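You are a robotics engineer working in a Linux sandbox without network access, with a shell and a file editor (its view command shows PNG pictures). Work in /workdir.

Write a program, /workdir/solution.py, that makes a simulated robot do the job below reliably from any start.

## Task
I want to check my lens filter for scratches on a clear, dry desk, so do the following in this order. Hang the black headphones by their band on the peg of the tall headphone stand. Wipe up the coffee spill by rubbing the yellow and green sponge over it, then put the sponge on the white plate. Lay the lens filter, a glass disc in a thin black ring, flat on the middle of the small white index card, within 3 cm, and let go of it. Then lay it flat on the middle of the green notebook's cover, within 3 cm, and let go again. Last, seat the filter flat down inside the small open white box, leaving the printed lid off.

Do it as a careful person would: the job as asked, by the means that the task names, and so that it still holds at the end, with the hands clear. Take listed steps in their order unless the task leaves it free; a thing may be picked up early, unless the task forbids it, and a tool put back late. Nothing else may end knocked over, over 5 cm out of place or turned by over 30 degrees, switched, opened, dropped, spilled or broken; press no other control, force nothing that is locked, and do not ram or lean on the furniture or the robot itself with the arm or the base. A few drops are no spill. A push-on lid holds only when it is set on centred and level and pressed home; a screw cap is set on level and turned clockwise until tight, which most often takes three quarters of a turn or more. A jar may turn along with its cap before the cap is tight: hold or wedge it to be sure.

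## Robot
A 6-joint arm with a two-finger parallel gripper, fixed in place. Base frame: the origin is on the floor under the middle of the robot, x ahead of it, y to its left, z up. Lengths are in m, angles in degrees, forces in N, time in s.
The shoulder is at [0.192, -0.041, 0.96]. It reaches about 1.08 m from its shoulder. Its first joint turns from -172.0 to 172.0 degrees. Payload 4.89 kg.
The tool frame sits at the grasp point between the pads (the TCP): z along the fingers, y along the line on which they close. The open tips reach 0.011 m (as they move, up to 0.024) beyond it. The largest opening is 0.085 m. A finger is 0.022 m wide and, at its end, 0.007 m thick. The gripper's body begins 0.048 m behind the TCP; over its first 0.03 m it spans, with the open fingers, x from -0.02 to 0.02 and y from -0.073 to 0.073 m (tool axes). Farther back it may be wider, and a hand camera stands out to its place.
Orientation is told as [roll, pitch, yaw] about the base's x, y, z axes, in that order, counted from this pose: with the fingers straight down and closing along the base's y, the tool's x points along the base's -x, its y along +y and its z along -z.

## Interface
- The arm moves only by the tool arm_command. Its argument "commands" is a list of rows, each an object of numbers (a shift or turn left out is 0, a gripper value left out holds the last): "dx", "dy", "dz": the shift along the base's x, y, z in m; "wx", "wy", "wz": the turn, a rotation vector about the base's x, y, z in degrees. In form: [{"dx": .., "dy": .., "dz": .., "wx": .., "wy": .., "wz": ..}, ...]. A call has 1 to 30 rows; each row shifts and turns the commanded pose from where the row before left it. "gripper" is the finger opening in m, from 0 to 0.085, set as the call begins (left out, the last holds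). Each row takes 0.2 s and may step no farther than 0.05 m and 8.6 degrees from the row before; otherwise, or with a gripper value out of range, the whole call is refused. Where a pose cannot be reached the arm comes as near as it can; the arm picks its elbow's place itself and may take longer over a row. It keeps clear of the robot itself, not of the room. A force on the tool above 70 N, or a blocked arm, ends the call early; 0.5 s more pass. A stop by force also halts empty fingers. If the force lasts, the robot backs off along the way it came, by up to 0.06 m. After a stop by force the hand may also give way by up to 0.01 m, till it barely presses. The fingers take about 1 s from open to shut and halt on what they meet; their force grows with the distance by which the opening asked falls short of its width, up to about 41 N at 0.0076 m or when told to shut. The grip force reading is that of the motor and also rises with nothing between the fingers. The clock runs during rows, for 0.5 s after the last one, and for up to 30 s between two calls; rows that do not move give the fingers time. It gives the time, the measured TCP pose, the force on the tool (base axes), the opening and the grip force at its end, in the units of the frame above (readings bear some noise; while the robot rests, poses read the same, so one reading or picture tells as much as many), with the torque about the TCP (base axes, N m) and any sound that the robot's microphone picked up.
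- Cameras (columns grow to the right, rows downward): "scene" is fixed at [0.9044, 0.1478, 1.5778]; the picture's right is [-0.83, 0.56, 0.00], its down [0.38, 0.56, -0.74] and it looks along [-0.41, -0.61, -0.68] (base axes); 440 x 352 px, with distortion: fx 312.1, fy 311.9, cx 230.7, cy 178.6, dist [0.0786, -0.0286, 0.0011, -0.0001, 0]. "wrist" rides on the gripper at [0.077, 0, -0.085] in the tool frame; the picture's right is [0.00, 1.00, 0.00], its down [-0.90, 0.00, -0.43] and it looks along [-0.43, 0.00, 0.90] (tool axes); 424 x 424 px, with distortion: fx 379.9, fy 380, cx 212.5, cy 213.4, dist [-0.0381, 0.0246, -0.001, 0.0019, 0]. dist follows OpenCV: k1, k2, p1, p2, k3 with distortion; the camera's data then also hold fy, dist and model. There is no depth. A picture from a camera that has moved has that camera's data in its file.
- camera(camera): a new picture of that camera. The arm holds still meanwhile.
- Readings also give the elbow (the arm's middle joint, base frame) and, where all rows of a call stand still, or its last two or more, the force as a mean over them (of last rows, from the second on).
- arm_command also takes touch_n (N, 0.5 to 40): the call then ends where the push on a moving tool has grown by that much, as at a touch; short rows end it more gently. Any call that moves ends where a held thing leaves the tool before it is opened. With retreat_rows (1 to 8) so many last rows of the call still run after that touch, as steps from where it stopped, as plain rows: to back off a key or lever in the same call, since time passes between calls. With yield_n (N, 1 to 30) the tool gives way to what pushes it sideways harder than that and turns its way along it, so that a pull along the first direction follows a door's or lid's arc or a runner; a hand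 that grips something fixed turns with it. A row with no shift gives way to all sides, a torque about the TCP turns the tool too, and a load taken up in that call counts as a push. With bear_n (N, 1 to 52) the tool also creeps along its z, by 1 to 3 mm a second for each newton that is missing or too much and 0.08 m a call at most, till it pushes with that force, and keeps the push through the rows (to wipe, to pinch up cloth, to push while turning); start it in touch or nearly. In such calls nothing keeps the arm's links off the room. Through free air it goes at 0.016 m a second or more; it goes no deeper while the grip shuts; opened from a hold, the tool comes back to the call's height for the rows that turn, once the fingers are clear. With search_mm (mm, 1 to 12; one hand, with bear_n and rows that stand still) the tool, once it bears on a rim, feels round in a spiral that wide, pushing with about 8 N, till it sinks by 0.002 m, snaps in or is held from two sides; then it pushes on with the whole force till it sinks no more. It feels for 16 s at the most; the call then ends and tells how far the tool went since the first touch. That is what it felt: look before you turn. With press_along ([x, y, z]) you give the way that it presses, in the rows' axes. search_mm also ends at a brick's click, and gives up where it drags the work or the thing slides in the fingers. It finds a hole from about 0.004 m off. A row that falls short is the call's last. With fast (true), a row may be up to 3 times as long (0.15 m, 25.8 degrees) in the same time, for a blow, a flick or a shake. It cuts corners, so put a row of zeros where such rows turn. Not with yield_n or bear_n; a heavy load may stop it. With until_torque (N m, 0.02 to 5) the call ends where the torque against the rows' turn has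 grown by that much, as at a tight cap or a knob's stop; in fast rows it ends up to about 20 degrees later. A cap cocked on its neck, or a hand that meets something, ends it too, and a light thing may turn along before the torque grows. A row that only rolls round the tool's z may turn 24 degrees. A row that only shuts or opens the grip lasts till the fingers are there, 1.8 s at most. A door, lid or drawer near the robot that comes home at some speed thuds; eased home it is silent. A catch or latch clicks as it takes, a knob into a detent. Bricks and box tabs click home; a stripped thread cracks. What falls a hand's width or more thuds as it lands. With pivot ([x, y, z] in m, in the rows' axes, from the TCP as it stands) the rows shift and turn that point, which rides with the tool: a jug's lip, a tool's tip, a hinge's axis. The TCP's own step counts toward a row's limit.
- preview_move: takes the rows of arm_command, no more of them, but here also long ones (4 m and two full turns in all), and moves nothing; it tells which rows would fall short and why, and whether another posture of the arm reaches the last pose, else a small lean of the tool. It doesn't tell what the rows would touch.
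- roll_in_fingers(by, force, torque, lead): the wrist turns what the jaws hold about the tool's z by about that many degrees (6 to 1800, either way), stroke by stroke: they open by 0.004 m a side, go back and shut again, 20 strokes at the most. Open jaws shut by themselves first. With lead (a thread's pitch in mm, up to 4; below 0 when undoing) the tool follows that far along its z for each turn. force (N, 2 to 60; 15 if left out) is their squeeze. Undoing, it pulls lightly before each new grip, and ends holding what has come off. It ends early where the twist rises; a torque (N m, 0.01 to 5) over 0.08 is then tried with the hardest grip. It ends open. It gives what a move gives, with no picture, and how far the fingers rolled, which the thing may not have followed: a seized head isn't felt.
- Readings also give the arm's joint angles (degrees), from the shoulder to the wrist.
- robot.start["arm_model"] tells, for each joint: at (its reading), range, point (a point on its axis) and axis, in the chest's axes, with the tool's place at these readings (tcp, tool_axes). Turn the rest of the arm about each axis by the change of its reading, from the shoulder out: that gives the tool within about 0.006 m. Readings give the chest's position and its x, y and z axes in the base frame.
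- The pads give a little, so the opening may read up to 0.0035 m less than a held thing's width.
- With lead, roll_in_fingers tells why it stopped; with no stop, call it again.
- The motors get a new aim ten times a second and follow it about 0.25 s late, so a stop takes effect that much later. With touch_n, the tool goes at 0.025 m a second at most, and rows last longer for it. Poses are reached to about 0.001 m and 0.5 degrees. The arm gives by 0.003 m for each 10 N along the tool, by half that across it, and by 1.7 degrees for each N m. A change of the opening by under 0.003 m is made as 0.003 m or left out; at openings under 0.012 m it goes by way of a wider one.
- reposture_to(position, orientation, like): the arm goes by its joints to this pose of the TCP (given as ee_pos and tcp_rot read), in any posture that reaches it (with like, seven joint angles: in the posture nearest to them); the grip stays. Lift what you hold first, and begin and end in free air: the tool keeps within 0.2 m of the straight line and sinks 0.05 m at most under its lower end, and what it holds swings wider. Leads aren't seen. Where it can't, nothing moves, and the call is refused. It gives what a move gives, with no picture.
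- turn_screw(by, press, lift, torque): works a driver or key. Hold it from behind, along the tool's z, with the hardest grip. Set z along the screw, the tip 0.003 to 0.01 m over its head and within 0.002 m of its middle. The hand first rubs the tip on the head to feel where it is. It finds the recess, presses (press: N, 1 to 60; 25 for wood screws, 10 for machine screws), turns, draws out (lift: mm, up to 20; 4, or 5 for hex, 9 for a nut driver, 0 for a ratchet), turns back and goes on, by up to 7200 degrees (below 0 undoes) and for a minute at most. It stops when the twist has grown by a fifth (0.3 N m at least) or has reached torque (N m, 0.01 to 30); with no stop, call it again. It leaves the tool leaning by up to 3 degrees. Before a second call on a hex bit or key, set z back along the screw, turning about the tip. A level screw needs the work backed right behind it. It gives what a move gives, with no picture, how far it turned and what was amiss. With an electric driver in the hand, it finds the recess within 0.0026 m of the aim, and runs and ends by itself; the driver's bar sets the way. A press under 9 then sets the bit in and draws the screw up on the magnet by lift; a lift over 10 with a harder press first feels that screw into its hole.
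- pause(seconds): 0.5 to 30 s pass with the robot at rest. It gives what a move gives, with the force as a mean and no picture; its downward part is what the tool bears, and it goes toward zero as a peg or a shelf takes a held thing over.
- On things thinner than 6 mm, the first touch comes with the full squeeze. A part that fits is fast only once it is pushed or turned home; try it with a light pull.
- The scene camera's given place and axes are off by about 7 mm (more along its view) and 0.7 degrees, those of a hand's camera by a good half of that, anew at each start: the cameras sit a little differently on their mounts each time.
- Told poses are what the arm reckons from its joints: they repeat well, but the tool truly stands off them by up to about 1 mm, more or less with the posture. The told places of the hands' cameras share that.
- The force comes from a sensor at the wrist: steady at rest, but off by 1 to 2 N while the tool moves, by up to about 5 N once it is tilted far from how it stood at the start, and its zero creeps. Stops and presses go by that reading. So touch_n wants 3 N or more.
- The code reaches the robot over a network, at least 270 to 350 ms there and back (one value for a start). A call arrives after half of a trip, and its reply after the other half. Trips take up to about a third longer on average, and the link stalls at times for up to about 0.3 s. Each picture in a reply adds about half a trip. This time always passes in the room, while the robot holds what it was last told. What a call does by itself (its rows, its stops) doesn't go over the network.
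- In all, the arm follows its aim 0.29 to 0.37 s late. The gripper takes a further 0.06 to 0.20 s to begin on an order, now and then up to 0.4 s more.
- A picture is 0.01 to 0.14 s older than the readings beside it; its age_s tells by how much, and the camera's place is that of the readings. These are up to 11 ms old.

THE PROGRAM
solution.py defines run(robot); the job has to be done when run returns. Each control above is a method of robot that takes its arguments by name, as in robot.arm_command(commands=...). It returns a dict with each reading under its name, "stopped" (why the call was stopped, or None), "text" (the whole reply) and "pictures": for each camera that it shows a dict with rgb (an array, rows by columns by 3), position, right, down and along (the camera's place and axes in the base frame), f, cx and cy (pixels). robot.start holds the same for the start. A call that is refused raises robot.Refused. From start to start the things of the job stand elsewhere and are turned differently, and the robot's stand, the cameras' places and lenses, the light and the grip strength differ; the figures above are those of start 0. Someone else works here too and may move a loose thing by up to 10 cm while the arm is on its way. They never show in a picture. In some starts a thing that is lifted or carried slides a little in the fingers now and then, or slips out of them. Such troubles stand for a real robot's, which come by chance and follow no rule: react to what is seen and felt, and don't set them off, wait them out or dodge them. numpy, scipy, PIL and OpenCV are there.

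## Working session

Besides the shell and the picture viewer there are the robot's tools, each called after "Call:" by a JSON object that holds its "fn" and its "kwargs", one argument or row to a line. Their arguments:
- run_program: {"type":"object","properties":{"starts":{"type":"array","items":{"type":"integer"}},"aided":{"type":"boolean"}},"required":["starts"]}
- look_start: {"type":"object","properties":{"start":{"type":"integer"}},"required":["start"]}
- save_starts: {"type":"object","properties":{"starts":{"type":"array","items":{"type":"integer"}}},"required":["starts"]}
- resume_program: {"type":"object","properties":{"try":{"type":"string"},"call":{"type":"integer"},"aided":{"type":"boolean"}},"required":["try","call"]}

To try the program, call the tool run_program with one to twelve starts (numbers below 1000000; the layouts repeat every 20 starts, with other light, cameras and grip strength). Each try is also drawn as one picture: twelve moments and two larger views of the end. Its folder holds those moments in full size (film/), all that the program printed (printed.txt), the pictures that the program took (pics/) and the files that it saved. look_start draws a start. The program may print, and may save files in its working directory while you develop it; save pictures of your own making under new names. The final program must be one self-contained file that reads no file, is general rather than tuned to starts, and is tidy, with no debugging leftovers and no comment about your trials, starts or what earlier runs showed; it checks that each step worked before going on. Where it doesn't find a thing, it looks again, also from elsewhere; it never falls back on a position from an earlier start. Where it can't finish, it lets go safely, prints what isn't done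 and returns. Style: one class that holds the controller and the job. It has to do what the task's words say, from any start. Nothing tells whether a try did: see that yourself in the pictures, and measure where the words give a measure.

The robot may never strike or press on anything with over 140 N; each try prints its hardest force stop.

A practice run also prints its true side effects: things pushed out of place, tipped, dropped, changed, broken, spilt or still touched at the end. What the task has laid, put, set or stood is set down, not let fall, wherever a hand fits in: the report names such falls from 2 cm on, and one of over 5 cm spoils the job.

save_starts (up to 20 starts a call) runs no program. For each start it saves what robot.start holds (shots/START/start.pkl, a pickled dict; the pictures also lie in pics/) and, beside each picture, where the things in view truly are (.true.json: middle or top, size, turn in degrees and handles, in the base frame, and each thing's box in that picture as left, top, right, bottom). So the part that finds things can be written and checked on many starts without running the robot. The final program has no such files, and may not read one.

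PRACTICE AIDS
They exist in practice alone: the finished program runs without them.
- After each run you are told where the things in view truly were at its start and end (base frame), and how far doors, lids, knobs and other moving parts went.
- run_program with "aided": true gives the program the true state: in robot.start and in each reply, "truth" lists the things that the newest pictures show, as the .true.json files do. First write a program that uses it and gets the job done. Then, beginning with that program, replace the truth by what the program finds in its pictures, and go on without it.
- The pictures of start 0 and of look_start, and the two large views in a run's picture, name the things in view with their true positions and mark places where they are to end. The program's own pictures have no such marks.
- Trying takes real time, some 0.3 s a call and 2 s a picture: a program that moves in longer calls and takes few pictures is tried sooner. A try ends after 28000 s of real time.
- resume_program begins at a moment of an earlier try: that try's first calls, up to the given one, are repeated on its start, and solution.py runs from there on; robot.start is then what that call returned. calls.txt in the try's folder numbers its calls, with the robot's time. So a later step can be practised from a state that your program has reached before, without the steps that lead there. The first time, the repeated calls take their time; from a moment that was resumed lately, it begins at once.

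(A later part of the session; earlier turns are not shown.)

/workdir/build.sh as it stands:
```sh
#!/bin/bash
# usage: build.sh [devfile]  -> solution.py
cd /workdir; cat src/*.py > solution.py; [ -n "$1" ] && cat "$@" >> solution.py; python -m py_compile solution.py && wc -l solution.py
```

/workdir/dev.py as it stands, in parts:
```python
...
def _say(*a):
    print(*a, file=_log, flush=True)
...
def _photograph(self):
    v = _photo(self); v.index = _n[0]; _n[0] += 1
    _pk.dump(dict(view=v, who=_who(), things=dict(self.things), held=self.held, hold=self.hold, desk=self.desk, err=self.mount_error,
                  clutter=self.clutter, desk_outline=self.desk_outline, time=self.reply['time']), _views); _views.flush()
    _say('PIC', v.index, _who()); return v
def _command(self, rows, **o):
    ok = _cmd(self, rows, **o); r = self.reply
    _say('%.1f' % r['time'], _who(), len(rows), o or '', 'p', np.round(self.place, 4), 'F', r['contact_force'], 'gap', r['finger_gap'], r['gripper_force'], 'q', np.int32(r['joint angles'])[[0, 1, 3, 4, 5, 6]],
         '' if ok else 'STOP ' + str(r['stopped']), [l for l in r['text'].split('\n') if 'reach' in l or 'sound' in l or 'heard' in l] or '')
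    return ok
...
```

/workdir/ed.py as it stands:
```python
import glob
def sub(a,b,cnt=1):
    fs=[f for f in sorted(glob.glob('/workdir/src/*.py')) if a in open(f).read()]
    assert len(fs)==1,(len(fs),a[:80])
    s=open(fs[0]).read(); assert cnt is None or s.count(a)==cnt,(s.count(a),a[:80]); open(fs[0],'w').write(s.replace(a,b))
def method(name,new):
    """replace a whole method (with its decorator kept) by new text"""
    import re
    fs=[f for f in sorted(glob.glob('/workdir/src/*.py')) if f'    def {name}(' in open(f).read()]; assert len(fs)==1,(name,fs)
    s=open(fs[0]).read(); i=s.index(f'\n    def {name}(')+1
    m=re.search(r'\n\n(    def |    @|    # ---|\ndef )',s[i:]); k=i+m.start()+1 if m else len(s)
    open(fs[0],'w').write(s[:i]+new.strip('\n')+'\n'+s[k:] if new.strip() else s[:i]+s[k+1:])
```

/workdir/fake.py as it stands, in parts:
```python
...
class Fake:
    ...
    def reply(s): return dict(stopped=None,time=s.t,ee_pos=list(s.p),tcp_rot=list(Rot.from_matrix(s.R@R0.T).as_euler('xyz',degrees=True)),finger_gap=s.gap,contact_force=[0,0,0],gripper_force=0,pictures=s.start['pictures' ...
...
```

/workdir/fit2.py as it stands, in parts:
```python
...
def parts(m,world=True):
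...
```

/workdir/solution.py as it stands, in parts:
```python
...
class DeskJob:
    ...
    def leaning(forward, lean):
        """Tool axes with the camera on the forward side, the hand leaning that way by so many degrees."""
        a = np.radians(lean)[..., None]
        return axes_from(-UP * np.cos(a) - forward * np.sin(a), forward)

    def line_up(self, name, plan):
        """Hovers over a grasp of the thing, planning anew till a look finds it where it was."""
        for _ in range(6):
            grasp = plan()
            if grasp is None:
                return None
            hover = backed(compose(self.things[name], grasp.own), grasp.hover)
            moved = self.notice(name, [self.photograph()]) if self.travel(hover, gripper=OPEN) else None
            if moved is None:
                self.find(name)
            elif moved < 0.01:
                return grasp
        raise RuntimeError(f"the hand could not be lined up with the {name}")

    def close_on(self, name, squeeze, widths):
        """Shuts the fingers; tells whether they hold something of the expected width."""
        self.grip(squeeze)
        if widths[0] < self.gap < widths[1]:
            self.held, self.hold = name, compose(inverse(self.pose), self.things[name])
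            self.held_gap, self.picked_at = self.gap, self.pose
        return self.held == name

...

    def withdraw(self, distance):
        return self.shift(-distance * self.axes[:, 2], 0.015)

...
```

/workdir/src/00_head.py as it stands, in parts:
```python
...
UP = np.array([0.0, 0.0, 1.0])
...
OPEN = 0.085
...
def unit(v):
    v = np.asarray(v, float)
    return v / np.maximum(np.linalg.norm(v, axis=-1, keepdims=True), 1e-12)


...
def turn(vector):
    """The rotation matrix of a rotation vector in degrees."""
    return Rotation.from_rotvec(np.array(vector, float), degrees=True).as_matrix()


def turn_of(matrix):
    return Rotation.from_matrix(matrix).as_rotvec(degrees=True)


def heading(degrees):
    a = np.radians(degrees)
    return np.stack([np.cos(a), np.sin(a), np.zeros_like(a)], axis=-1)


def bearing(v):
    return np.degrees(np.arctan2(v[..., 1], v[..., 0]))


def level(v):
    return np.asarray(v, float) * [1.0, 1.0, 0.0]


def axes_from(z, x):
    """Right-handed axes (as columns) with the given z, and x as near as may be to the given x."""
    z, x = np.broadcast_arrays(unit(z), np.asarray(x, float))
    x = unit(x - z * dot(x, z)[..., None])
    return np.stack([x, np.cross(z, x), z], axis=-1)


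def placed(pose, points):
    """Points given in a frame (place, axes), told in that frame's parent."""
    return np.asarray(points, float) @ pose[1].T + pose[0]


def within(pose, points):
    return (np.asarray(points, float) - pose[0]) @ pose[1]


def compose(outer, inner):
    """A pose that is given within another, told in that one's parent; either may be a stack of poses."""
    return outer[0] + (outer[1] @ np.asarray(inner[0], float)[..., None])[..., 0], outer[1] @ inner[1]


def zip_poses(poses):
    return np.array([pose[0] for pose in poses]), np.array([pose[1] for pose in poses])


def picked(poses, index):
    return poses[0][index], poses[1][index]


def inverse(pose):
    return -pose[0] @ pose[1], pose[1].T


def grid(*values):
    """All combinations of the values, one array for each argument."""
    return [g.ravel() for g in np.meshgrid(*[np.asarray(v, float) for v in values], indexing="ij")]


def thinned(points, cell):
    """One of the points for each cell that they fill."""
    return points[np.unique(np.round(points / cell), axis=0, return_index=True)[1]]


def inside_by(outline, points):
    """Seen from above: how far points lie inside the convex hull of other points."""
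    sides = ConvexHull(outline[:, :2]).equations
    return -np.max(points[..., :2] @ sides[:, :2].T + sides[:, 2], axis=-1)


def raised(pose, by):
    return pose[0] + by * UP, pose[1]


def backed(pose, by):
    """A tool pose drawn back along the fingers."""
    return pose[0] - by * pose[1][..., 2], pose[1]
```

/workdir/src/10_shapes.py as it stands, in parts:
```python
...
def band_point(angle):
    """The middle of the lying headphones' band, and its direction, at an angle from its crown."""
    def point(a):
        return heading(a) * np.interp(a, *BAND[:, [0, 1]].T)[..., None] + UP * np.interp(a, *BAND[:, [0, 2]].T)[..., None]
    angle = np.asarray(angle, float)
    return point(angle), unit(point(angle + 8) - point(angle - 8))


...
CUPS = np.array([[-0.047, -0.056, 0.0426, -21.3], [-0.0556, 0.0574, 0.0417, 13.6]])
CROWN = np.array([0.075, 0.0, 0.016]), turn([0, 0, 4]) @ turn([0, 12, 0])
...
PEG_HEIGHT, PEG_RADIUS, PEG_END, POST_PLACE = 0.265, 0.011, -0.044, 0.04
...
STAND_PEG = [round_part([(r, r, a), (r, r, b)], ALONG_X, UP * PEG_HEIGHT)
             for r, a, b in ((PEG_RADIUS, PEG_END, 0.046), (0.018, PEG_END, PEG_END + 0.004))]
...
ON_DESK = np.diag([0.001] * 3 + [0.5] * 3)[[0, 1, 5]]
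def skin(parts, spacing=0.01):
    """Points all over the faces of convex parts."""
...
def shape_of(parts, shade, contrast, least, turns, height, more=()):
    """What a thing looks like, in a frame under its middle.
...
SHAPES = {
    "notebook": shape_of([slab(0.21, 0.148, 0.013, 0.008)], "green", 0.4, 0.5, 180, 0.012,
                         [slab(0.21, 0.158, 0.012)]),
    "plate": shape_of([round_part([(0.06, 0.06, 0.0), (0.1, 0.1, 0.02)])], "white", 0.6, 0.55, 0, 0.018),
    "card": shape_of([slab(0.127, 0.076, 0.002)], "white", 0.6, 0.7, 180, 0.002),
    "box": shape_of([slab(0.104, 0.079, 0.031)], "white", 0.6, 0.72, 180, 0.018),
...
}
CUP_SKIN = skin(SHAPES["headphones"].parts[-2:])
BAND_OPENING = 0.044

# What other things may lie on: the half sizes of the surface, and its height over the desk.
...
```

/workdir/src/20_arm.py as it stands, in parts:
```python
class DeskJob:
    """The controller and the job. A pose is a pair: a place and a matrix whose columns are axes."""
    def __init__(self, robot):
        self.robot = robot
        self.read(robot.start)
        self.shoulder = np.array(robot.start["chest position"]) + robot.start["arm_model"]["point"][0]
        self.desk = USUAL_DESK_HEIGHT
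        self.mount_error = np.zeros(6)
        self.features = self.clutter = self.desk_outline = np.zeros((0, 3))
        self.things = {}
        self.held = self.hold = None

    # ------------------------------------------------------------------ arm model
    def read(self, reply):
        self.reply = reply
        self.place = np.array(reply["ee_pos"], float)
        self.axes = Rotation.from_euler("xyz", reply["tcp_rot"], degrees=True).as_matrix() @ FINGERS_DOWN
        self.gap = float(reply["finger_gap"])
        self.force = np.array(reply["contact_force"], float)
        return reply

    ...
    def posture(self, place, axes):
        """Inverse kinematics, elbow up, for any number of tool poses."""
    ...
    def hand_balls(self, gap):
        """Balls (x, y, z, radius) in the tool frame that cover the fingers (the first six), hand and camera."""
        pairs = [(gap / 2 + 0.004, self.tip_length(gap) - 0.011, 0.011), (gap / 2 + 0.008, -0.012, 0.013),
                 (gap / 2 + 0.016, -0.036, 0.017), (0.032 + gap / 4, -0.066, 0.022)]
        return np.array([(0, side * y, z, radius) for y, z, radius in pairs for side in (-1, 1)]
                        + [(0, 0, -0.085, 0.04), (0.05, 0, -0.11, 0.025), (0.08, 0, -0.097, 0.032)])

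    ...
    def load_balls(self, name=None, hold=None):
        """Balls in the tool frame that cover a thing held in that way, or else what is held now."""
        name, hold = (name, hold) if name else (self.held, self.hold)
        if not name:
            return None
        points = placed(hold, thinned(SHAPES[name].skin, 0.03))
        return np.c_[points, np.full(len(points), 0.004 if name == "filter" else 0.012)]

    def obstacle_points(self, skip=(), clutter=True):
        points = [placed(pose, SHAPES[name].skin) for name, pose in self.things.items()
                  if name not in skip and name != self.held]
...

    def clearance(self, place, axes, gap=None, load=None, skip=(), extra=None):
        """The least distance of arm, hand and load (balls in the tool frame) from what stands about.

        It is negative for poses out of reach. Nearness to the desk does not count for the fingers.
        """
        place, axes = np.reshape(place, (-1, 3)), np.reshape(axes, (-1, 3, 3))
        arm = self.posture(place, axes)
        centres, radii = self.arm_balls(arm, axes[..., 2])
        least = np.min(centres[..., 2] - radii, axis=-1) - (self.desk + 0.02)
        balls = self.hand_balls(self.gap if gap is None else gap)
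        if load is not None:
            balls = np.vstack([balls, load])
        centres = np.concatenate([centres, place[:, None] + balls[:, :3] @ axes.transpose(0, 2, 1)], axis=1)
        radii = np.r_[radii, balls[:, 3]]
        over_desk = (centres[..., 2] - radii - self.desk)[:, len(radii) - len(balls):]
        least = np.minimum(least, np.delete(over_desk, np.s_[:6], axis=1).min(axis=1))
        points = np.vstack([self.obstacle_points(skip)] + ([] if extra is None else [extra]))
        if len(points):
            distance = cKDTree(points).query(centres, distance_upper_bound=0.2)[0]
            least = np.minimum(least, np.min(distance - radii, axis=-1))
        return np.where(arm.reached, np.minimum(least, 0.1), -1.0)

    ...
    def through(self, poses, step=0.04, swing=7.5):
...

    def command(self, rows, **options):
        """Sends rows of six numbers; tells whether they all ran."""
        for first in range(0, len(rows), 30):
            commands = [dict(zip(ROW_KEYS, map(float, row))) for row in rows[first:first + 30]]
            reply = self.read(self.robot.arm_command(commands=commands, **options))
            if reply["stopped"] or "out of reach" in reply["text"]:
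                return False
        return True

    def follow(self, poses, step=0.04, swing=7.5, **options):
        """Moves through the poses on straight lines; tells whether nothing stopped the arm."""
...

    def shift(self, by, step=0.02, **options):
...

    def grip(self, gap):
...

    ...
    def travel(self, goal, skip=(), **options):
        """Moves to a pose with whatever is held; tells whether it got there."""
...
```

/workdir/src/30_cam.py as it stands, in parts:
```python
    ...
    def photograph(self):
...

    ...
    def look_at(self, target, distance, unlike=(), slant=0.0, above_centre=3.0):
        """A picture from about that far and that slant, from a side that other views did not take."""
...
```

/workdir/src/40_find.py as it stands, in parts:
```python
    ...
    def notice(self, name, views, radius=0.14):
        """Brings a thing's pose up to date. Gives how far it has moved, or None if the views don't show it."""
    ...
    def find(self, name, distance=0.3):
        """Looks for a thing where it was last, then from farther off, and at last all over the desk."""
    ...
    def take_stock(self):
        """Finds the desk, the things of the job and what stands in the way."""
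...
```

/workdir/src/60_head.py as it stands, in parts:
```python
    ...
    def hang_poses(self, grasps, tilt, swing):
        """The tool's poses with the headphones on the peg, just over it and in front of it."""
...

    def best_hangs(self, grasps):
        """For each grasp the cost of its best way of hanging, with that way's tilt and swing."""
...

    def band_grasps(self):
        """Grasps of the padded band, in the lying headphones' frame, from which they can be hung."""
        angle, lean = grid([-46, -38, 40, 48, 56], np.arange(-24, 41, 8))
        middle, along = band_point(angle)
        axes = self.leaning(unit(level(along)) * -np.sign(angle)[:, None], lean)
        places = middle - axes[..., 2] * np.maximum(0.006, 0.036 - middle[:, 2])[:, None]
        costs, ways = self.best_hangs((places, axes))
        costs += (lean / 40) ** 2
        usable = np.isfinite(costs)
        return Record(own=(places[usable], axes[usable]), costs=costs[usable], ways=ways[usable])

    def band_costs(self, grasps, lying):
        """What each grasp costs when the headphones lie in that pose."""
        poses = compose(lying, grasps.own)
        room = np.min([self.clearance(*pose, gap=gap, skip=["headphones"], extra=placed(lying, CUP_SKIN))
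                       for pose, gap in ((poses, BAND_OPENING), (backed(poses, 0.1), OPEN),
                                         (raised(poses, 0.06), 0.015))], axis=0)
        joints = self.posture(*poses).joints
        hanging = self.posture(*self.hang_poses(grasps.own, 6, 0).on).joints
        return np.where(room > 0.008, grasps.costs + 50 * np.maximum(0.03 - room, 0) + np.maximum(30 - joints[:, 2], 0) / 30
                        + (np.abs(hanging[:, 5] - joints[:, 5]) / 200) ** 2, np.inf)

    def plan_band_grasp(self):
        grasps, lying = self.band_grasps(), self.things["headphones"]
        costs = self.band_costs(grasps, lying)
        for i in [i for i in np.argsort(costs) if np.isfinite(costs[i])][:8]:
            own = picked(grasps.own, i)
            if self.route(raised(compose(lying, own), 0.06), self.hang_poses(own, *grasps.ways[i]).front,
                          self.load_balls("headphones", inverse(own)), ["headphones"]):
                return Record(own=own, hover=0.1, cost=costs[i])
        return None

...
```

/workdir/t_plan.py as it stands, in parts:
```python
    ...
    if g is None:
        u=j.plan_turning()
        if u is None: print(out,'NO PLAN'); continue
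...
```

```bash
cd /workdir; python - <<'EOF'
from ed import *
sub('''    def clearance(self, place, axes, gap=None, load=None, skip=(), extra=None):''','''    def clearance(self, place, axes, gap=None, load=None, skip=()):''')
sub('''        points = np.vstack([self.obstacle_points(skip)] + ([] if extra is None else [extra]))
''','''        points = self.obstacle_points(skip)
''')
sub('''            if reply["stopped"] or "out of reach" in reply["text"]:
                return False
''','''            if self.load_is_lost() or reply["stopped"] or "out of reach" in reply["text"]:
                return False
''')
sub('''        self.held = self.hold = None
''','''        self.held = self.hold = self.held_gap = None
''')
sub('''CUP_SKIN = skin(SHAPES["headphones"].parts[-2:])
BAND_OPENING = 0.044
''','''PEG = shape_of(STAND_PEG, "black", 0.6, 0.5, 0, PEG_HEIGHT)
CUP_SKIN = skin(SHAPES["headphones"].parts[-2:])
BAND_OPENING, CUP_OPENING = 0.044, 0.075
''')
EOF
cat > src/50_hand.py <<'EOF'

    # ------------------------------------------------------------------ picking up and setting down

    @staticmethod
    def leaning(forward, lean):
        """Tool axes with the camera on the forward side, the hand leaning that way by so many degrees."""
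        a = np.radians(lean)[..., None]
        return axes_from(-UP * np.cos(a) - forward * np.sin(a), forward)

    def line_up(self, name, plan):
        """Hovers over a grasp of the thing, planning anew till a look finds it where it was."""
        for _ in range(6):
            grasp = plan()
            if grasp is None:
                return None
            hover = backed(compose(self.things[name], grasp.own), grasp.hover)
            moved = self.notice(name, [self.photograph()]) if self.travel(hover, gripper=OPEN) else None
            if moved is None:
                self.find(name)
            elif moved < 0.01:
                return grasp
        raise RuntimeError(f"the hand could not be lined up with the {name}")

    def close_on(self, name, squeeze, widths):
        """Shuts the fingers; tells whether they hold something of the expected width."""
        self.grip(squeeze)
        if widths[0] < self.gap < widths[1] and self.reply["gripper_force"] > 3:
            self.held, self.hold, self.held_gap = name, compose(inverse(self.pose), self.things[name]), self.gap
        return self.held == name

    def take(self, name, grasp, opening, squeeze, widths, lift):
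        """Grips the thing that the hand hovers over and lifts it; tells whether it came along."""
        goal = compose(self.things[name], grasp.own)
        self.grip(opening)
        if self.follow([backed(goal, 0.07)]) and self.follow([goal], 0.01, touch_n=7):
            if self.close_on(name, squeeze, widths):
                self.shift(lift * UP, 0.01)
        if not self.held:
            self.grip(opening)
            self.follow([backed(goal, grasp.hover)], 0.015)
        return self.held == name

    def load_is_lost(self):
        """Tells whether the load has just left the fingers; it is then taken to lie under them."""
        if not self.held or (self.reply["gripper_force"] > 2 and self.gap > self.held_gap / 2):
            return False
        place, axes = compose(self.pose, self.hold)
        self.things[self.held] = level(place) + UP * self.desk, turn(UP * bearing(axes[:, 0]))
        self.held = None
        return True

    def lower(self, most, touch=3.0):
        """Sinks till something bears the hand or its load; tells whether that happened."""
        self.shift(-most * UP, 0.004, touch_n=touch)
        return "force" in (self.reply["stopped"] or "")

    def let_go(self, opening):
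        if self.held:
            self.things[self.held] = compose(self.pose, self.hold)
        self.held = None
        self.grip(opening)

    def withdraw(self, distance):
        return self.shift(-distance * self.axes[:, 2], 0.015)

    def check_hold(self, view):
        """Measures how the load sits between the fingers; gives the share of its outline that is borne out."""
        bare = Record(**{**vars(view), "load": [], "maps": {}})
        centre, axes = inverse(self.hold)
        shifts = [[*way, 0, 0, 0] for way in (axes * [0.001, 0.0003, 0.001]).T]
        turns = [[*np.cross(centre, np.radians(way)), *way] for way in (axes * [0.2, 1.0, 0.4]).T]
        fit = self.fit(SHAPES[self.held], [bare], compose(self.pose, self.hold), np.array(shifts + turns), stiffness=3.0)
        if fit.support > 0.3:
            self.hold = compose(inverse(self.pose), fit.pose)
        return fit.support
EOF
python - <<'EOF'
from ed import *
method('band_grasps','''
    def band_grasps(self):
        """Grasps of the padded band, in the lying headphones' frame, from which they can be hung."""
        angle, lean = grid([-46, -38, 40, 48, 56], np.arange(-24, 41, 8))
        middle, along = band_point(angle)
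        axes = self.leaning(unit(level(along)) * -np.sign(angle)[:, None], lean)
        places = middle - axes[..., 2] * np.maximum(0.006, 0.036 - middle[:, 2])[:, None]
        balls = self.hand_balls(BAND_OPENING)
        past_cups = (cKDTree(CUP_SKIN).query(compose((places[:, None], axes[:, None]), (balls[:, :3], np.eye(3)))[0])[0]
                     - balls[:, 3]).min(axis=1)
        costs, ways = self.best_hangs((places, axes))
        costs += (lean / 40) ** 2 + 50 * np.maximum(0.03 - past_cups, 0)
        usable = np.isfinite(costs) & (past_cups > 0.008)
        return Record(own=(places[usable], axes[usable]), costs=costs[usable], ways=ways[usable])

    def room_to_take(self, lying, grasps, opening, lift):
        """The room for each of the grasps (columns) with the headphones lying in each of the poses (rows)."""
        poses = compose((lying[0][:, None], lying[1][:, None]), grasps)
        room = [self.clearance(*pose, gap=gap, skip=["headphones"])
                for pose, gap in ((poses, opening), (backed(poses, 0.1), OPEN), (raised(poses, lift), opening))]
        return np.min(room, axis=0).reshape(poses[0].shape[:2])
''')
method('band_costs','''
    def band_costs(self, grasps, lying):
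        """What each grasp (columns) costs when the headphones lie in each of the poses (rows)."""
        room = self.room_to_take(lying, grasps.own, BAND_OPENING, 0.06)
        joints = self.posture(*compose((lying[0][:, None], lying[1][:, None]), grasps.own)).joints
        hanging = self.posture(*self.hang_poses(grasps.own, 6, 0).on).joints
        costs = (grasps.costs + 50 * np.maximum(0.03 - room, 0) + np.maximum(30 - joints[..., 2], 0) / 30
                 + ((hanging[:, 5] - joints[..., 5]) / 200) ** 2)
        return np.where(room > 0.008, costs, np.inf)
''')
sub('costs = self.band_costs(grasps, lying)\n','costs = self.band_costs(grasps, zip_poses([lying]))[0]\n')
method('plan_turning','''
    def plan_moving(self):
        """A grasp of an ear cup, and a free place close by where the band lies well for the hand."""
        lying = self.things["headphones"]
        cup, side, lean = grid([0, 1], [-1, 1], np.arange(-30, 31, 10))
        cups = CUPS[cup.astype(int)]
        axes = self.leaning(heading(cups[:, 3]) * side[:, None], lean)
        own = cups[:, :3] - 0.018 * axes[..., 2], axes
        x, y, angle = grid(np.arange(-0.15, 0.16, 0.025), np.arange(-0.15, 0.16, 0.025), np.arange(-160, 161, 20))
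        goals = lying[0] + np.c_[x, y, 0 * x], turn(angle[:, None] * UP) @ lying[1]
        footprint = thinned(level(SHAPES["headphones"].skin), 0.015)
        spots = level(goals[0][:, None] + footprint @ goals[1].transpose(0, 2, 1))
        free = cKDTree(level(self.obstacle_points(["headphones"]))).query(spots, distance_upper_bound=0.05)[0].min(axis=1)
        effort = 50 * np.maximum(0.03 - free, 0) + 4 * np.hypot(x, y) + np.abs(angle) / 200
        usable = (free > 0.008) & (inside_by(self.desk_outline, spots).min(axis=1) > 0.03)
        goals, effort = picked(goals, usable), effort[usable]
        room = np.minimum(*[self.room_to_take(pose, own, CUP_OPENING, 0.035) for pose in (zip_poses([lying]), goals)])
        costs = effort + self.band_costs(self.band_grasps(), goals).min(axis=1, initial=np.inf)
        costs = np.where(room > 0.015, costs[:, None] + (lean / 30) ** 2 + 50 * np.maximum(0.04 - room, 0), np.inf)
        for best in np.argsort(costs, axis=None)[:min(200, np.isfinite(costs).sum())]:
            goal, grasp = [picked(poses, i) for poses, i in zip((goals, own), np.unravel_index(best, costs.shape))]
            ends = [raised(compose(pose, grasp), 0.035) for pose in (lying, goal)]
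            last_joint = self.posture(*zip_poses(ends)).joints[:, 5]
            load = self.load_balls("headphones", inverse(grasp))
            if (abs(last_joint[1] - last_joint[0]) < 185
                    and self.clearance(*self.through(ends, 0.015, 5.0), 0.045, load, ["headphones"]).min() > 0.004):
                return Record(own=grasp, hover=0.11, goal=goal)
        return None

    def move_headphones(self):
        """Lifts the headphones by a cup and lays them where the hand can get at their band."""
        grasp = self.line_up("headphones", self.plan_moving)
        if grasp is None:
            raise RuntimeError("the headphones lie where the hand cannot take them")
        if self.take("headphones", grasp, CUP_OPENING, 0.0, (0.028, 0.055), 0.035):
            self.follow([raised(compose(grasp.goal, grasp.own), 0.035)], 0.015, 4.0)
            if self.held:
                self.lower(0.045, 4.0)
            self.let_go(CUP_OPENING)
            self.withdraw(0.1)
        self.find("headphones")

    def face_peg(self):
        """Carries the headphones to the front of the peg; gives the poses for hanging them, or None."""
        for _ in range(4):
            own = inverse(self.hold)
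            costs, ways = self.best_hangs(zip_poses([own]))
            if not np.isfinite(costs[0]) or not self.travel(self.hang_poses(own, *ways[0]).front):
                return None
            view = self.photograph()
            self.check_hold(view)
            view.load = [placed(self.hold, part) for part in SHAPES["headphones"].body]
            peg = self.fit(PEG, [view], self.things["stand"], ON_DESK[:2] * [[0.3], [1.0]], stiffness=1.0)
            if peg.support < PEG.least:
                self.find("stand", 0.4)
                continue
            self.things["stand"] = peg.pose
            poses = self.hang_poses(inverse(self.hold), *ways[0])
            if np.linalg.norm(poses.front[0] - self.place) < 0.025:
                return poses
        return None

    def put_on_peg(self):
        """Passes the held band over the peg, lowers it till the peg bears it, and lets go."""
        for _ in range(3):
            poses = self.held and self.face_peg()
            if not poses:
                return False
            if self.follow([poses.front], 0.01, 3.0) and self.follow([poses.over], 0.01, touch_n=5):
                if self.lower(0.045) and self.held and abs(self.place[2] - poses.on[0][2]) < 0.016:
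                    self.let_go(BAND_OPENING)
                    self.withdraw(0.11)
                    return True
                self.follow([poses.over], 0.01)
            self.follow([poses.front], 0.01)
        return False

    def hang_on_peg(self):
        """Whether a look at the stand shows the headphones hanging there."""
        stand = self.things["stand"]
        crown = placed(stand, [0.0, 0.0, PEG_HEIGHT + PEG_RADIUS])
        view = self.photograph()
        centre, axes = inverse(self.things["headphones"])[0] + crown @ self.things["headphones"][1], np.eye(3)
        shifts = [[*way, 0, 0, 0] for way in 0.001 * axes]
        turns = [[*np.cross(centre, np.radians(way)), *way] for way in axes]
        fit = self.fit(SHAPES["headphones"], [view], self.things["headphones"], np.array(shifts + turns),
                       (0.02, 0.012, 0.012, 0.008, 0.005, 0.003), stiffness=1.0)
        self.things["headphones"] = fit.pose
        return fit.support > 0.3 and np.linalg.norm(placed(fit.pose, CROWN[0]) - crown) < 0.035

    def hang_headphones(self):
        for _ in range(6):
            grasp = self.line_up("headphones", self.plan_band_grasp)
            if grasp is None:
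                self.move_headphones()
                continue
            if self.take("headphones", grasp, BAND_OPENING, 0.0, (0.008, 0.024), 0.06):
                self.check_hold(self.photograph())
                if self.put_on_peg() and self.hang_on_peg():
                    return
            self.put_back()
            self.find("headphones")
        raise RuntimeError("the headphones would not go onto the peg")
''')
sub('''            self.held, self.hold, self.held_gap = name, compose(inverse(self.pose), self.things[name]), self.gap
''','''            self.held, self.hold, self.held_gap = name, compose(inverse(self.pose), self.things[name]), self.gap
''')
sub('''    def withdraw(self, distance):''','''    def put_back(self):
        """Sets the load, if there is one, down where it was picked up."""
        if self.held and self.travel(raised(compose(self.things[self.held], inverse(self.hold)), 0.05)):
            self.lower(0.07)
            self.let_go(self.gap + 0.025)
            self.withdraw(0.1)

    def withdraw(self, distance):''')
EOF
sed -i 's/plan_turning/plan_moving/' t_plan.py; ./build.sh;  (python t_plan.py 0 3 5 6 12 9 10 1 2 4 > tmp/o1.txt 2>&1 &) ; python t_plan.py 14 17 18 19 7 8 11 13 15 16; sleep 5; cat tmp/o1.txt
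```

```text
1071 solution.py
14 r=0.92 TURN cup ang -130 lean 0 by -20 [-0.035 -0.035] q [43. 17.] [63. 38.]; ang -46 lean 0 cost 1.2 way [6. 0.] q [ 31. 145.] hang [249.  62. 138.] 22.7
17 r=0.95 TURN cup ang -132 lean -10 by -40 [-0.018 -0.018] q [46. 20.] [51. 65.]; ang -39 lean 8 cost 1.3 way [6. 0.] q [ 28. 162.] hang [248.  57. 136.] 19.9
18 r=1.03 TURN cup ang -134 lean 20 by -40 [-0.088 -0.053] q [  27. -154.] [  50. -106.]; ang -39 lean 8 cost 1.2 way [6. 0.] q [ 30. 168.] hang [235.  61. 135.] 15.9
19 r=1.00 TURN cup ang -132 lean -10 by -20 [-0.071 -0.071] q [25. 28.] [62. 50.]; ang -39 lean 8 cost 1.2 way [6. 0.] q [ 32. 148.] hang [235.  65. 134.] 15.3
7 r=0.89 ang -47 lean 8 cost 1.6 way [6. 0.] q [ 24. 131.] hang [250.  67. 139.] 1.2
8 r=0.83 ang -46 lean 0 cost 1.2 way [6. 0.] q [ 41. 137.] hang [243.  85. 135.] 1.1
11 r=0.85 ang -46 lean 0 cost 1.2 way [6. 0.] q [ 29. 130.] hang [250.  73. 137.] 1.2
13 r=0.89 ang -47 lean 8 cost 1.6 way [6. 0.] q [ 24. 131.] hang [250.  67. 139.] 1.1
15 r=0.84 ang -46 lean 0 cost 1.4 way [12.  0.] q [ 32. 125.] hang [249.  63. 135.] 2.1
16 r=0.82 ang -46 lean 0 cost 1.2 way [6. 0.] q [ 44. 132.] hang [250.  79. 136.] 1.1
0 r=1.00 TURN cup ang -132 lean -10 by -20 [-0.071 -0.071] q [25. 28.] [62. 50.]; ang -39 lean 8 cost 1.2 way [6. 0.] q [ 32. 148.] hang [235.  65. 134.] 19.1
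3 r=0.95 TURN cup ang -132 lean 10 by -40 [-0.018 -0.018] q [  45. -160.] [  51. -115.]; ang -39 lean 8 cost 1.3 way [6. 0.] q [ 28. 162.] hang [248.  57. 136.] 21.4
5 r=0.94 TURN cup ang -130 lean 0 by 0 [-0.053 -0.053] q [  36. -149.] [  61. -149.]; ang -39 lean 8 cost 1.2 way [6. 0.] q [ 34. 133.] hang [236.  74. 132.] 13.3
6 r=0.92 TURN cup ang 134 lean 0 by -20 [-0.018 -0.018] q [36. -6.] [35. 15.]; ang -39 lean 8 cost 1.2 way [6. 0.] q [ 30. 144.] hang [249.  62. 134.] 19.2
```

```bash
cd /workdir; cat tmp/o1.txt | tail -6; python - <<'EOF'
s=open('dev.py').read()
s=s.replace("time=self.reply['time']), _views)","time=self.reply['time'], truth=_truth[0]), _views)")
s+='''_truth = [None]; _init, _fit, _hold = DeskJob.__init__, DeskJob.fit, DeskJob.check_hold
class _Spy:
    def __init__(s, r): s._r = r
    def __getattr__(s, k): return getattr(s._r, k)
    def camera(s, **k):
        o = s._r.camera(**k); _truth[0] = o.get('truth'); return o
def _init2(self, robot): _init(self, _Spy(robot))
def _fit2(self, *a, **k):
    f = _fit(self, *a, **k); w = _sys._getframe(1).f_code.co_name
    if w not in ('search', '<genexpr>', 'notice'):
        _say('  fit', w, round(float(f.support), 2), round(float(f.seen), 2), 'shift', np.round(within(a[2], f.pose[0]) * 1000, 1), 'turn', np.round(turn_of(a[2][1].T @ f.pose[1]), 1))
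    return f
DeskJob.__init__, DeskJob.fit = _init2, _fit2
'''
open('dev.py','w').write(s)
EOF
cat > stub.py <<'EOF'

def run(robot):
    j=DeskJob(robot); j.take_stock()
    try:
        j.hang_headphones(); print('hung',j.reply['time'])
    except RuntimeError as e: print('FAIL',e)
    if not j.held:
        j.look_at((j.things['card'][0]+j.things['notebook'][0])/2,0.45)
        j.look_at((j.things['card'][0]+j.things['filter'][0])/2,0.4)
EOF
./build.sh dev.py stub.py
```

```text
5 r=0.94 TURN cup ang -130 lean 0 by 0 [-0.053 -0.053] q [  36. -149.] [  61. -149.]; ang -39 lean 8 cost 1.2 way [6. 0.] q [ 34. 133.] hang [236.  74. 132.] 13.3
6 r=0.92 TURN cup ang 134 lean 0 by -20 [-0.018 -0.018] q [36. -6.] [35. 15.]; ang -39 lean 8 cost 1.2 way [6. 0.] q [ 30. 144.] hang [249.  62. 134.] 19.2
12 r=0.99 TURN cup ang -132 lean -10 by -20 [-0.071 -0.071] q [29. 23.] [65. 45.]; ang -39 lean 8 cost 1.2 way [6. 0.] q [ 33. 144.] hang [242.  60. 135.] 16.8
9 r=0.80 ang 56 lean 0 cost 1.5 way [6. 0.] q [ 52. -46.] hang [ 243.   88. -144.] 1.1
10 r=0.78 ang -38 lean 0 cost 1.2 way [ 6. 10.] q [ 54. 125.] hang [254.  64. 132.] 1.5
1 r=0.88 ang -39 lean 8 cost 1.2 way [6. 0.] q [ 32. 133.] hang [242.  78. 131.] 1.1
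1118 solution.py
```

Call:
{"fn": "run_program", "kwargs": {
  "starts": [0,10,9,18],
  "aided": true
}}

```text
start 0: the program ran to its end; ended at 754 s after 243 calls; force stops 0; side effects: sponge was laid on the spill, not wiped over it; picture: runs/012_start0/film.png
truly, at the start (base frame, m): headphones middle [0.219, -0.965, 0.802], turned -135.0 degrees; headphone stand top [0.704, -0.648, 1.036], turned -135.0 degrees; sponge middle [0.743, -0.219, 0.776]; side plate middle [0.842, -0.459, 0.77], turned -135.0 degrees; lens filter middle [0.163, -0.714, 0.763], turned -135.0 degrees; index card middle [0.424, -0.735, 0.761], turned -135.0 degrees; notebook middle [0.46, -0.53, 0.766], turned -135.0 degrees; lens box top [0.276, -0.629, 0.764], turned -135.0 degrees
truly, at the end (base frame, m): headphones middle [0.232, -0.868, 0.802], turned -173.0 degrees; headphone stand top [0.704, -0.648, 1.036], turned -135.0 degrees; sponge middle [0.743, -0.219, 0.776]; side plate middle [0.842, -0.459, 0.77], turned -135.0 degrees; lens filter middle [0.163, -0.714, 0.763], turned -135.0 degrees; index card middle [0.43, -0.732, 0.761], turned -140.0 degrees; notebook middle [0.46, -0.53, 0.766], turned -135.0 degrees; lens box top [0.276, -0.629, 0.764], turned -135.0 degrees; filter box middle [0.276, -0.629, 0.775], turned -135.0 degrees; headphone lead middle [0.275, -0.866, 0.771]; curved monitor middle [0.33, -1.13, 1.077], turned to -0.0 degrees (shut -8.0, open 14.0)
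truly, parts that move: space key slides from 0 (shut) to 4 (open) mm: -0 at the start, -0 to -0 on the way, -0 at the end; curved monitor turns from -8 (shut) to 14 (open) degrees: -0 at the start, -0 to -0 on the way, -0 at the end; monitor swivel turns from -15 (shut) to 15 (open) degrees: 0 at the start, 0 to 0 on the way, 0 at the end; escape key slides from 0 (shut) to 4 (open) mm: -0 at the start, -0 to -0 on the way, -0 at the end; function one key slides from 0 (shut) to 4 (open) mm: -0 at the start, -0 to -0 on the way, -0 at the end; function two key slides from 0 (shut) to 4 (open) mm: -0 at the start, -0 to -0 on the way, -0 at the end; backtick key slides from 0 (shut) to 4 (open) mm: -0 at the start, -0 to -0 on the way, -0 at the end; function three key slides from 0 (shut) to 4 (open) mm: -0 at the start, -0 to -0 on the way, -0 at the end
FAIL the headphones would not go onto the peg

start 10: the program ran to its end; ended at 121 s after 47 calls; force stops 0; side effects: sponge was laid on the spill, not wiped over it; picture: runs/012_start10/film.png
truly, at the start (base frame, m): headphones middle [0.149, -0.753, 0.802], turned -135.0 degrees; headphone stand top [0.634, -0.435, 1.036], turned -135.0 degrees; sponge middle [0.688, 0.062, 0.776]; side plate middle [0.717, -0.212, 0.77], turned 142.0 degrees; lens filter middle [0.069, -0.486, 0.763], turned -66.0 degrees; index card middle [0.292, -0.534, 0.761], turned -167.0 degrees; notebook middle [0.408, -0.282, 0.766], turned -164.0 degrees; lens box top [0.192, -0.383, 0.764], turned 101.0 degrees
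truly, at the end (base frame, m): headphones middle [0.619, -0.422, 0.94], turned -126.0 degrees; headphone stand top [0.634, -0.435, 1.036], turned -135.0 degrees; sponge middle [0.688, 0.062, 0.776]; side plate middle [0.717, -0.212, 0.77], turned 142.0 degrees; lens filter middle [0.069, -0.486, 0.763], turned -66.0 degrees; index card middle [0.377, -0.566, 0.761], turned 152.0 degrees; notebook middle [0.408, -0.282, 0.766], turned -164.0 degrees; lens box top [0.192, -0.383, 0.764], turned 101.0 degrees; filter box middle [0.192, -0.383, 0.775], turned 101.0 degrees; headphone lead middle [0.303, -0.688, 0.796]; caps lock key middle [-0.057, -0.63, 0.788], slid to -0.0 (shut 0.0, open 0.004); shift key middle [-0.076, -0.623, 0.787], slid to -0.0 (shut 0.0, open 0.004); curved monitor middle [0.259, -0.918, 1.077], turned to -0.0 degrees (shut -8.0, open 14.0)
truly, parts that move: microphone turns from -90 (shut) to 90 (open) degrees: -0 at the start, -0 to -0 on the way, -0 at the end; backtick key slides from 0 (shut) to 4 (open) mm: -0 at the start, -0 to -0 on the way, -0 at the end; escape key slides from 0 (shut) to 4 (open) mm: -0 at the start, -0 to -0 on the way, -0 at the end; tab key slides from 0 (shut) to 4 (open) mm: -0 at the start, -0 to -0 on the way, -0 at the end; caps lock key slides from 0 (shut) to 4 (open) mm: -0 at the start, -0 to -0 on the way, -0 at the end; control key slides from 0 (shut) to 4 (open) mm: -0 at the start, -0 to -0 on the way, -0 at the end; one key slides from 0 (shut) to 4 (open) mm: -0 at the start, -0 to -0 on the way, -0 at the end; curved monitor turns from -8 (shut) to 14 (open) degrees: -0 at the start, -0 to -0 on the way, -0 at the end
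hung 112.8

start 9: the program ran to its end; ended at 474 s after 144 calls; force stops 0; side effects: sponge was laid on the spill, not wiped over it; picture: runs/012_start9/film.png
truly, at the start (base frame, m): headphones middle [0.286, -0.779, 0.803], turned 131.0 degrees; headphone stand top [0.669, -0.542, 1.036], turned -135.0 degrees; sponge middle [0.651, -0.097, 0.776]; side plate middle [0.77, -0.341, 0.77], turned 133.0 degrees; lens filter middle [0.138, -0.581, 0.763], turned -63.0 degrees; index card middle [0.389, -0.629, 0.761], turned -135.0 degrees; notebook middle [0.506, -0.399, 0.766], turned 59.0 degrees; lens box top [0.209, -0.496, 0.764], turned 148.0 degrees
truly, at the end (base frame, m): headphones middle [0.654, -0.524, 0.939], turned -144.0 degrees; headphone stand top [0.669, -0.542, 1.036], turned -135.0 degrees; sponge middle [0.651, -0.097, 0.776]; side plate middle [0.77, -0.341, 0.77], turned 133.0 degrees; lens filter middle [0.138, -0.581, 0.763], turned -63.0 degrees; index card middle [0.419, -0.646, 0.761], turned 175.0 degrees; notebook middle [0.506, -0.399, 0.766], turned 59.0 degrees; lens box top [0.209, -0.496, 0.764], turned 148.0 degrees; filter box middle [0.209, -0.496, 0.775], turned 148.0 degrees; headphone lead middle [0.371, -0.792, 0.797]; caps lock key middle [-0.022, -0.736, 0.788], slid to -0.0 (shut 0.0, open 0.004); shift key middle [-0.04, -0.73, 0.787], slid to -0.0 (shut 0.0, open 0.004)
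truly, parts that move: microphone turns from -90 (shut) to 90 (open) degrees: -0 at the start, -0 to -0 on the way, -0 at the end; caps lock key slides from 0 (shut) to 4 (open) mm: -0 at the start, -0 to -0 on the way, -0 at the end; curved monitor turns from -8 (shut) to 14 (open) degrees: -0 at the start, -0 to -0 on the way, -0 at the end; shift key slides from 0 (shut) to 4 (open) mm: -0 at the start, -0 to -0 on the way, -0 at the end; space key slides from 0 (shut) to 4 (open) mm: -0 at the start, -0 to -0 on the way, -0 at the end
hung 465.1

start 18: the program ran to its end; ended at 280 s after 97 calls; force stops 0; side effects: headphones is still touched; sponge was laid on the spill, not wiped over it; picture: runs/012_start18/film.png
truly, at the start (base frame, m): headphones middle [0.184, -1.001, 0.802], turned -135.0 degrees; headphone stand top [0.669, -0.683, 1.036], turned -135.0 degrees; sponge middle [0.714, -0.183, 0.776]; side plate middle [0.784, -0.532, 0.77], turned 134.0 degrees; lens filter middle [0.118, -0.784, 0.765], turned -42.0 degrees; index card middle [0.345, -0.789, 0.761], turned 146.0 degrees; notebook middle [0.444, -0.561, 0.766], turned 78.0 degrees; lens box top [0.272, -0.672, 0.764], turned -111.0 degrees
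truly, at the end (base frame, m): headphones middle [0.519, -0.194, 1.14], turned 96.0 degrees; headphone stand top [0.669, -0.683, 1.036], turned -135.0 degrees; sponge middle [0.714, -0.183, 0.776]; side plate middle [0.784, -0.532, 0.77], turned 134.0 degrees; lens filter middle [0.119, -0.777, 0.763], turned -39.0 degrees; index card middle [0.353, -0.796, 0.761], turned 137.0 degrees; notebook middle [0.444, -0.561, 0.766], turned 78.0 degrees; lens box top [0.255, -0.712, 0.764], turned -76.0 degrees
truly, parts that move: caps lock key slides from 0 (shut) to 4 (open) mm: -0 at the start, -0 to -0 on the way, -0 at the end; shift key slides from 0 (shut) to 4 (open) mm: -0 at the start, -0 to -0 on the way, -0 at the end; space key slides from 0 (shut) to 4 (open) mm: -0 at the start, -0 to -0 on the way, -0 at the end; curved monitor turns from -8 (shut) to 14 (open) degrees: -0 at the start, -0 to -0 on the way, -0 at the end; escape key slides from 0 (shut) to 4 (open) mm: -0 at the start, -0 to -0 on the way, -0 at the end; function one key slides from 0 (shut) to 4 (open) mm: -0 at the start, -0 to -0 on the way, -0 at the end; function two key slides from 0 (shut) to 4 (open) mm: -0 at the start, -0 to -0 on the way, -0 at the end; backtick key slides from 0 (shut) to 4 (open) mm: -0 at the start, -0 to -0 on the way, -0 at the end
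FAIL the headphones can no longer be seen
```

```bash
cd /workdir; grep -v "search\b" runs/012_start10/log.txt | tail -32 | cut -c1-230; echo; grep -v "search\b" runs/012_start9/log.txt | sed -n 27,75p | cut -c1-230
```

```text
PIC 9 look_out<take_stock<run<<module>
49.1 travel<look_out<take_stock 10  p [ 0.3532 -0.3542  1.2261] F [-0.9, 3.3, 0.2] gap 0.0852 0.1 q [-44  -6  97  96 137  13]  
PIC 10 look_out<take_stock<run<<module>
53.1 travel<look_out<take_stock 12  p [ 0.1717 -0.4681  1.2202] F [-0.4, 1.6, -1.1] gap 0.0852 0.2 q [-102  -20  106  111   71    5]  
PIC 11 look_out<take_stock<run<<module>
56.7 travel<look_out<take_stock 10  p [ 0.2735 -0.4096  1.2255] F [0.8, 0.5, 0.3] gap 0.0852 0.0 q [-97 -13  94  78  56 -62]  
PIC 12 look_out<take_stock<run<<module>
73.8 travel<line_up<hang_headphones<run 26 {'gripper': 0.085} p [ 0.087  -0.833   0.8978] F [0.7, 0.4, 0.5] gap 0.0852 0.0 q [-97  52  48 101  89 125]  
PIC 13 line_up<hang_headphones<run<<module><_run_code
  notice headphones 0.0009 [ 0.1453 -0.7747  0.7618] -98
76.7 grip<take<hang_headphones<run<<module> 4 {'gripper': 0.044} p [ 0.087  -0.8329  0.8979] F [0.6, 0.7, 0.7] gap 0.0444 0.0 q [-97  52  48 101  89 125]  
77.9 take<hang_headphones<run<<module> 1  p [ 0.0843 -0.8348  0.8683] F [0.9, 0.3, 0.1] gap 0.0444 0.1 q [-97  54  50 104  89 125]  
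81.7 take<hang_headphones<run<<module> 8 {'touch_n': 7} p [ 0.0845 -0.8347  0.7982] F [0.0, -0.2, 0.9] gap 0.0444 0.1 q [-97  57  53 111  89 125]  
84.1 grip<close_on<take<hang_headphones<run 4 {'gripper': 0.0} p [ 0.0847 -0.8347  0.7982] F [0.6, -0.1, 1.3] gap 0.0156 42.5 q [-97  57  53 111  89 125]  
86.5 take<hang_headphones<run 7  p [ 0.0839 -0.8352  0.8578] F [0.7, 0.3, -2.4] gap 0.0156 42.5 q [-97  54  50 105  90 125]  
PIC 14 hang_headphones<run<<module><_run_code<_run_module_as_main
  fit check_hold 0.91 0.14 shift [ 1.2 -0.5 -2.7] turn [-1.2  0.6  0.4]
97.9 travel<face_peg<put_on_peg<hang_headphones 43  p [ 0.5068 -0.3921  1.0529] F [-1.9, 4.2, -2.7] gap 0.0156 42.7 q [-69  30 132 253  52 130]  
PIC 15 face_peg<put_on_peg<hang_headphones<run<<module>
  fit check_hold 0.9 0.14 shift [-0.1 -0.6  0.9] turn [ 0.2 -0.   1. ]
  fit face_peg 0.59 0.41 shift [ 0.9 -1.1  0. ] turn [0. 0. 0.]
99.7 put_on_peg<hang_headphones<run<<module> 1  p [ 0.5056 -0.3957  1.0505] F [-1.6, 3.4, -2.2] gap 0.0156 43.1 q [-70  31 131 254  51 131]  
105.1 put_on_peg<hang_headphones<run<<module> 12 {'touch_n': 5} p [ 0.5862 -0.4713  1.0505] F [-1.8, 4.6, -3.3] gap 0.0156 42.9 q [-63  38 112 242  59 132]  
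107.9 lower<put_on_peg<hang_headphones 12 {'touch_n': 3.0} p [ 0.586  -0.4713  1.0237] F [-1.8, 4.2, -2.4] gap 0.0156 42.8 q [-63  42 112 246  59 132] STOP stopped in row 9: the force on the tool changed by as much as was asked; t
110.3 grip<let_go<put_on_peg<hang_headphones<run 4 {'gripper': 0.044} p [ 0.5861 -0.4713  1.0237] F [-1.7, 4.1, -0.2] gap 0.0441 0.1 q [-63  42 112 246  59 132]  
112.8 withdraw<put_on_peg<hang_headphones 8  p [ 0.4937 -0.4119  1.0223] F [-1.9, 3.6, -0.5] gap 0.0441 0.0 q [-72  36 130 258  49 132]  
PIC 16 hang_on_peg<hang_headphones<run<<module><_run_code
  fit hang_on_peg 0.72 0.54 shift [ 1.2 -1.9 -4.3] turn [ 0.1 -3.8 -0.4]
117.9 travel<look_at<run 15  p [ 0.3134 -0.392   1.1033] F [0.7, 0.9, -0.6] gap 0.0441 0.0 q [-84 -15 115 110  71 122]  
PIC 17 look_at<run<<module><_run_code
120.8 travel<look_at<run 5  p [ 0.1534 -0.4823  1.0536] F [0.8, 1.6, 0.5] gap 0.0441 0.1 q [-104  -10  118  120   70  123]  
PIC 18 look_at<run<<module><_run_code

69.4 travel<line_up<hang_headphones<run 13 {'gripper': 0.085} p [ 0.213  -0.8247  0.8942] F [0.0, 0.3, -0.1] gap 0.0852 0.1 q [-88  54  46 100  90 -45]  
PIC 13 line_up<hang_headphones<run<<module><_run_code
  notice headphones 0.0012 [ 0.2648 -0.7747  0.7603] 168
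72.4 grip<take<hang_headphones<run<<module> 4 {'gripper': 0.044} p [ 0.213  -0.8245  0.8946] F [0.1, 0.8, 0.1] gap 0.0444 0.0 q [-88  54  46 100  90 -45]  
73.7 take<hang_headphones<run<<module> 1  p [ 0.212  -0.8264  0.8669] F [0.2, -0.1, 0.1] gap 0.0444 0.1 q [-88  55  49 104  89 -45]  
77.5 take<hang_headphones<run<<module> 8 {'touch_n': 7} p [ 0.2118 -0.8267  0.7968] F [0.4, 0.5, 0.1] gap 0.0444 0.1 q [-88  58  52 111  90 -45]  
79.9 grip<close_on<take<hang_headphones<run 4 {'gripper': 0.0} p [ 0.2118 -0.8266  0.7956] F [0.6, 0.7, 0.4] gap 0.0148 24.9 q [-88  59  51 110  90 -45]  
82.3 take<hang_headphones<run 6  p [ 0.2116 -0.8264  0.8562] F [0.6, 0.6, -2.3] gap 0.0148 24.8 q [-88  55  49 104  90 -45]  
PIC 14 hang_headphones<run<<module><_run_code<_run_module_as_main
  fit check_hold 0.88 0.16 shift [ 7.8 -2.4 -4.9] turn [-1.2 -2.8  3. ]
95.7 travel<face_peg<put_on_peg<hang_headphones 50  p [ 0.616  -0.4058  1.0308] F [3.5, 1.4, -4.3] gap 0.0148 25.5 q [ -50   41  115  250   80 -140]  
PIC 15 face_peg<put_on_peg<hang_headphones<run<<module>
  fit check_hold 0.87 0.15 shift [-0.3  0.4 -2.2] turn [-0.5 -1.2  0.7]
  fit face_peg 0.38 0.51 shift [1.5 5.5 0. ] turn [0. 0. 0.]
103.5 travel<look_at<find 16  p [ 0.5968 -0.3828  1.0116] F [2.0, 0.8, -3.3] gap 0.0148 25.3 q [ -43   15  106  153  101 -151]  
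PIC 16 look_at<find<face_peg<put_on_peg
  notice stand None [ 0.6716 -0.5453  0.7595] -42
110.8 travel<look_at<find 13  p [ 0.7335 -0.3322  1.0023] F [2.6, 0.6, -2.2] gap 0.0148 24.9 q [ -24   37   70  114  131 -148]  
PIC 17 look_at<find<face_peg<put_on_peg
  notice stand None [ 0.6716 -0.5453  0.7595] -42
119.4 travel<look_at<find 20  p [ 0.6329 -0.5575  1.1666] F [-0.1, -0.2, -2.2] gap 0.0148 24.5 q [ -55   48   16   67   85 -141]  
PIC 18 look_at<find<face_peg<put_on_peg
  notice stand 0.0014 [ 0.671  -0.544   0.7595] -43
128.9 travel<face_peg<put_on_peg<hang_headphones 31  p [ 0.6159 -0.4068  1.0281] F [4.2, 1.7, -4.2] gap 0.0148 24.4 q [ -50   45  113  256   80 -139]  
PIC 19 face_peg<put_on_peg<hang_headphones<run<<module>
  fit check_hold 0.9 0.15 shift [ 0.1  0.1 -1.7] turn [ 0.1 -0.4  0.1]
  fit face_peg 0.3 0.63 shift [1.  3.7 0. ] turn [0. 0. 0.]
136.8 travel<look_at<find 17  p [ 0.5953 -0.3811  1.0128] F [2.5, 1.0, -3.2] gap 0.0148 24.6 q [ -42   15  107  154  101 -150]  
PIC 20 look_at<find<face_peg<put_on_peg
  notice stand None [ 0.671  -0.544   0.7595] -43
145.0 travel<look_at<find 13  p [ 0.7326 -0.3314  1.0029] F [1.5, 1.6, -1.9] gap 0.0148 24.7 q [ -24   37   70  114  131 -149]  
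PIC 21 look_at<find<face_peg<put_on_peg
  notice stand None [ 0.671  -0.544   0.7595] -43
154.8 travel<look_at<find 21  p [ 0.6318 -0.556   1.1665] F [0.0, 0.2, -2.5] gap 0.0148 24.8 q [ -55   47   18   68   85 -141]  
PIC 22 look_at<find<face_peg<put_on_peg
  notice stand 0.0005 [ 0.6711 -0.5437  0.7595] -44
165.0 travel<face_peg<put_on_peg<hang_headphones 31  p [ 0.618  -0.4056  1.0281] F [4.6, 1.8, -3.3] gap 0.0148 25.0 q [ -50   45  113  256   81 -139]  
PIC 23 face_peg<put_on_peg<hang_headphones<run<<module>
  fit check_hold 0.88 0.16 shift [-0.8  0.3 -1. ] turn [ 0.2 -0.2 -0.4]
  fit face_peg 0.32 0.62 shift [1.2 3.5 0. ] turn [0. 0. 0.]
173.1 travel<look_at<find 17  p [ 0.5965 -0.3815  1.0124] F [2.4, 0.3, -2.0] gap 0.0148 25.0 q [ -42   15  107  153  101 -150]  
PIC 24 look_at<find<face_peg<put_on_peg
  notice stand None [ 0.6711 -0.5437  0.7595] -44
180.6 travel<look_at<find 13  p [ 0.7326 -0.3311  1.0032] F [2.1, 0.2, -1.4] gap 0.0148 24.9 q [ -24   37   70  113  131 -148]  
PIC 25 look_at<find<face_peg<put_on_peg
  notice stand None [ 0.6711 -0.5437  0.7595] -44
190.6 travel<look_at<find 21  p [ 0.632  -0.5558  1.1653] F [0.2, 0.0, -2.8] gap 0.0148 25.1 q [ -55   47   19   69   85 -142]  
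PIC 26 look_at<find<face_peg<put_on_peg
  notice stand 0.0004 [ 0.6713 -0.5435  0.7595] -44
```

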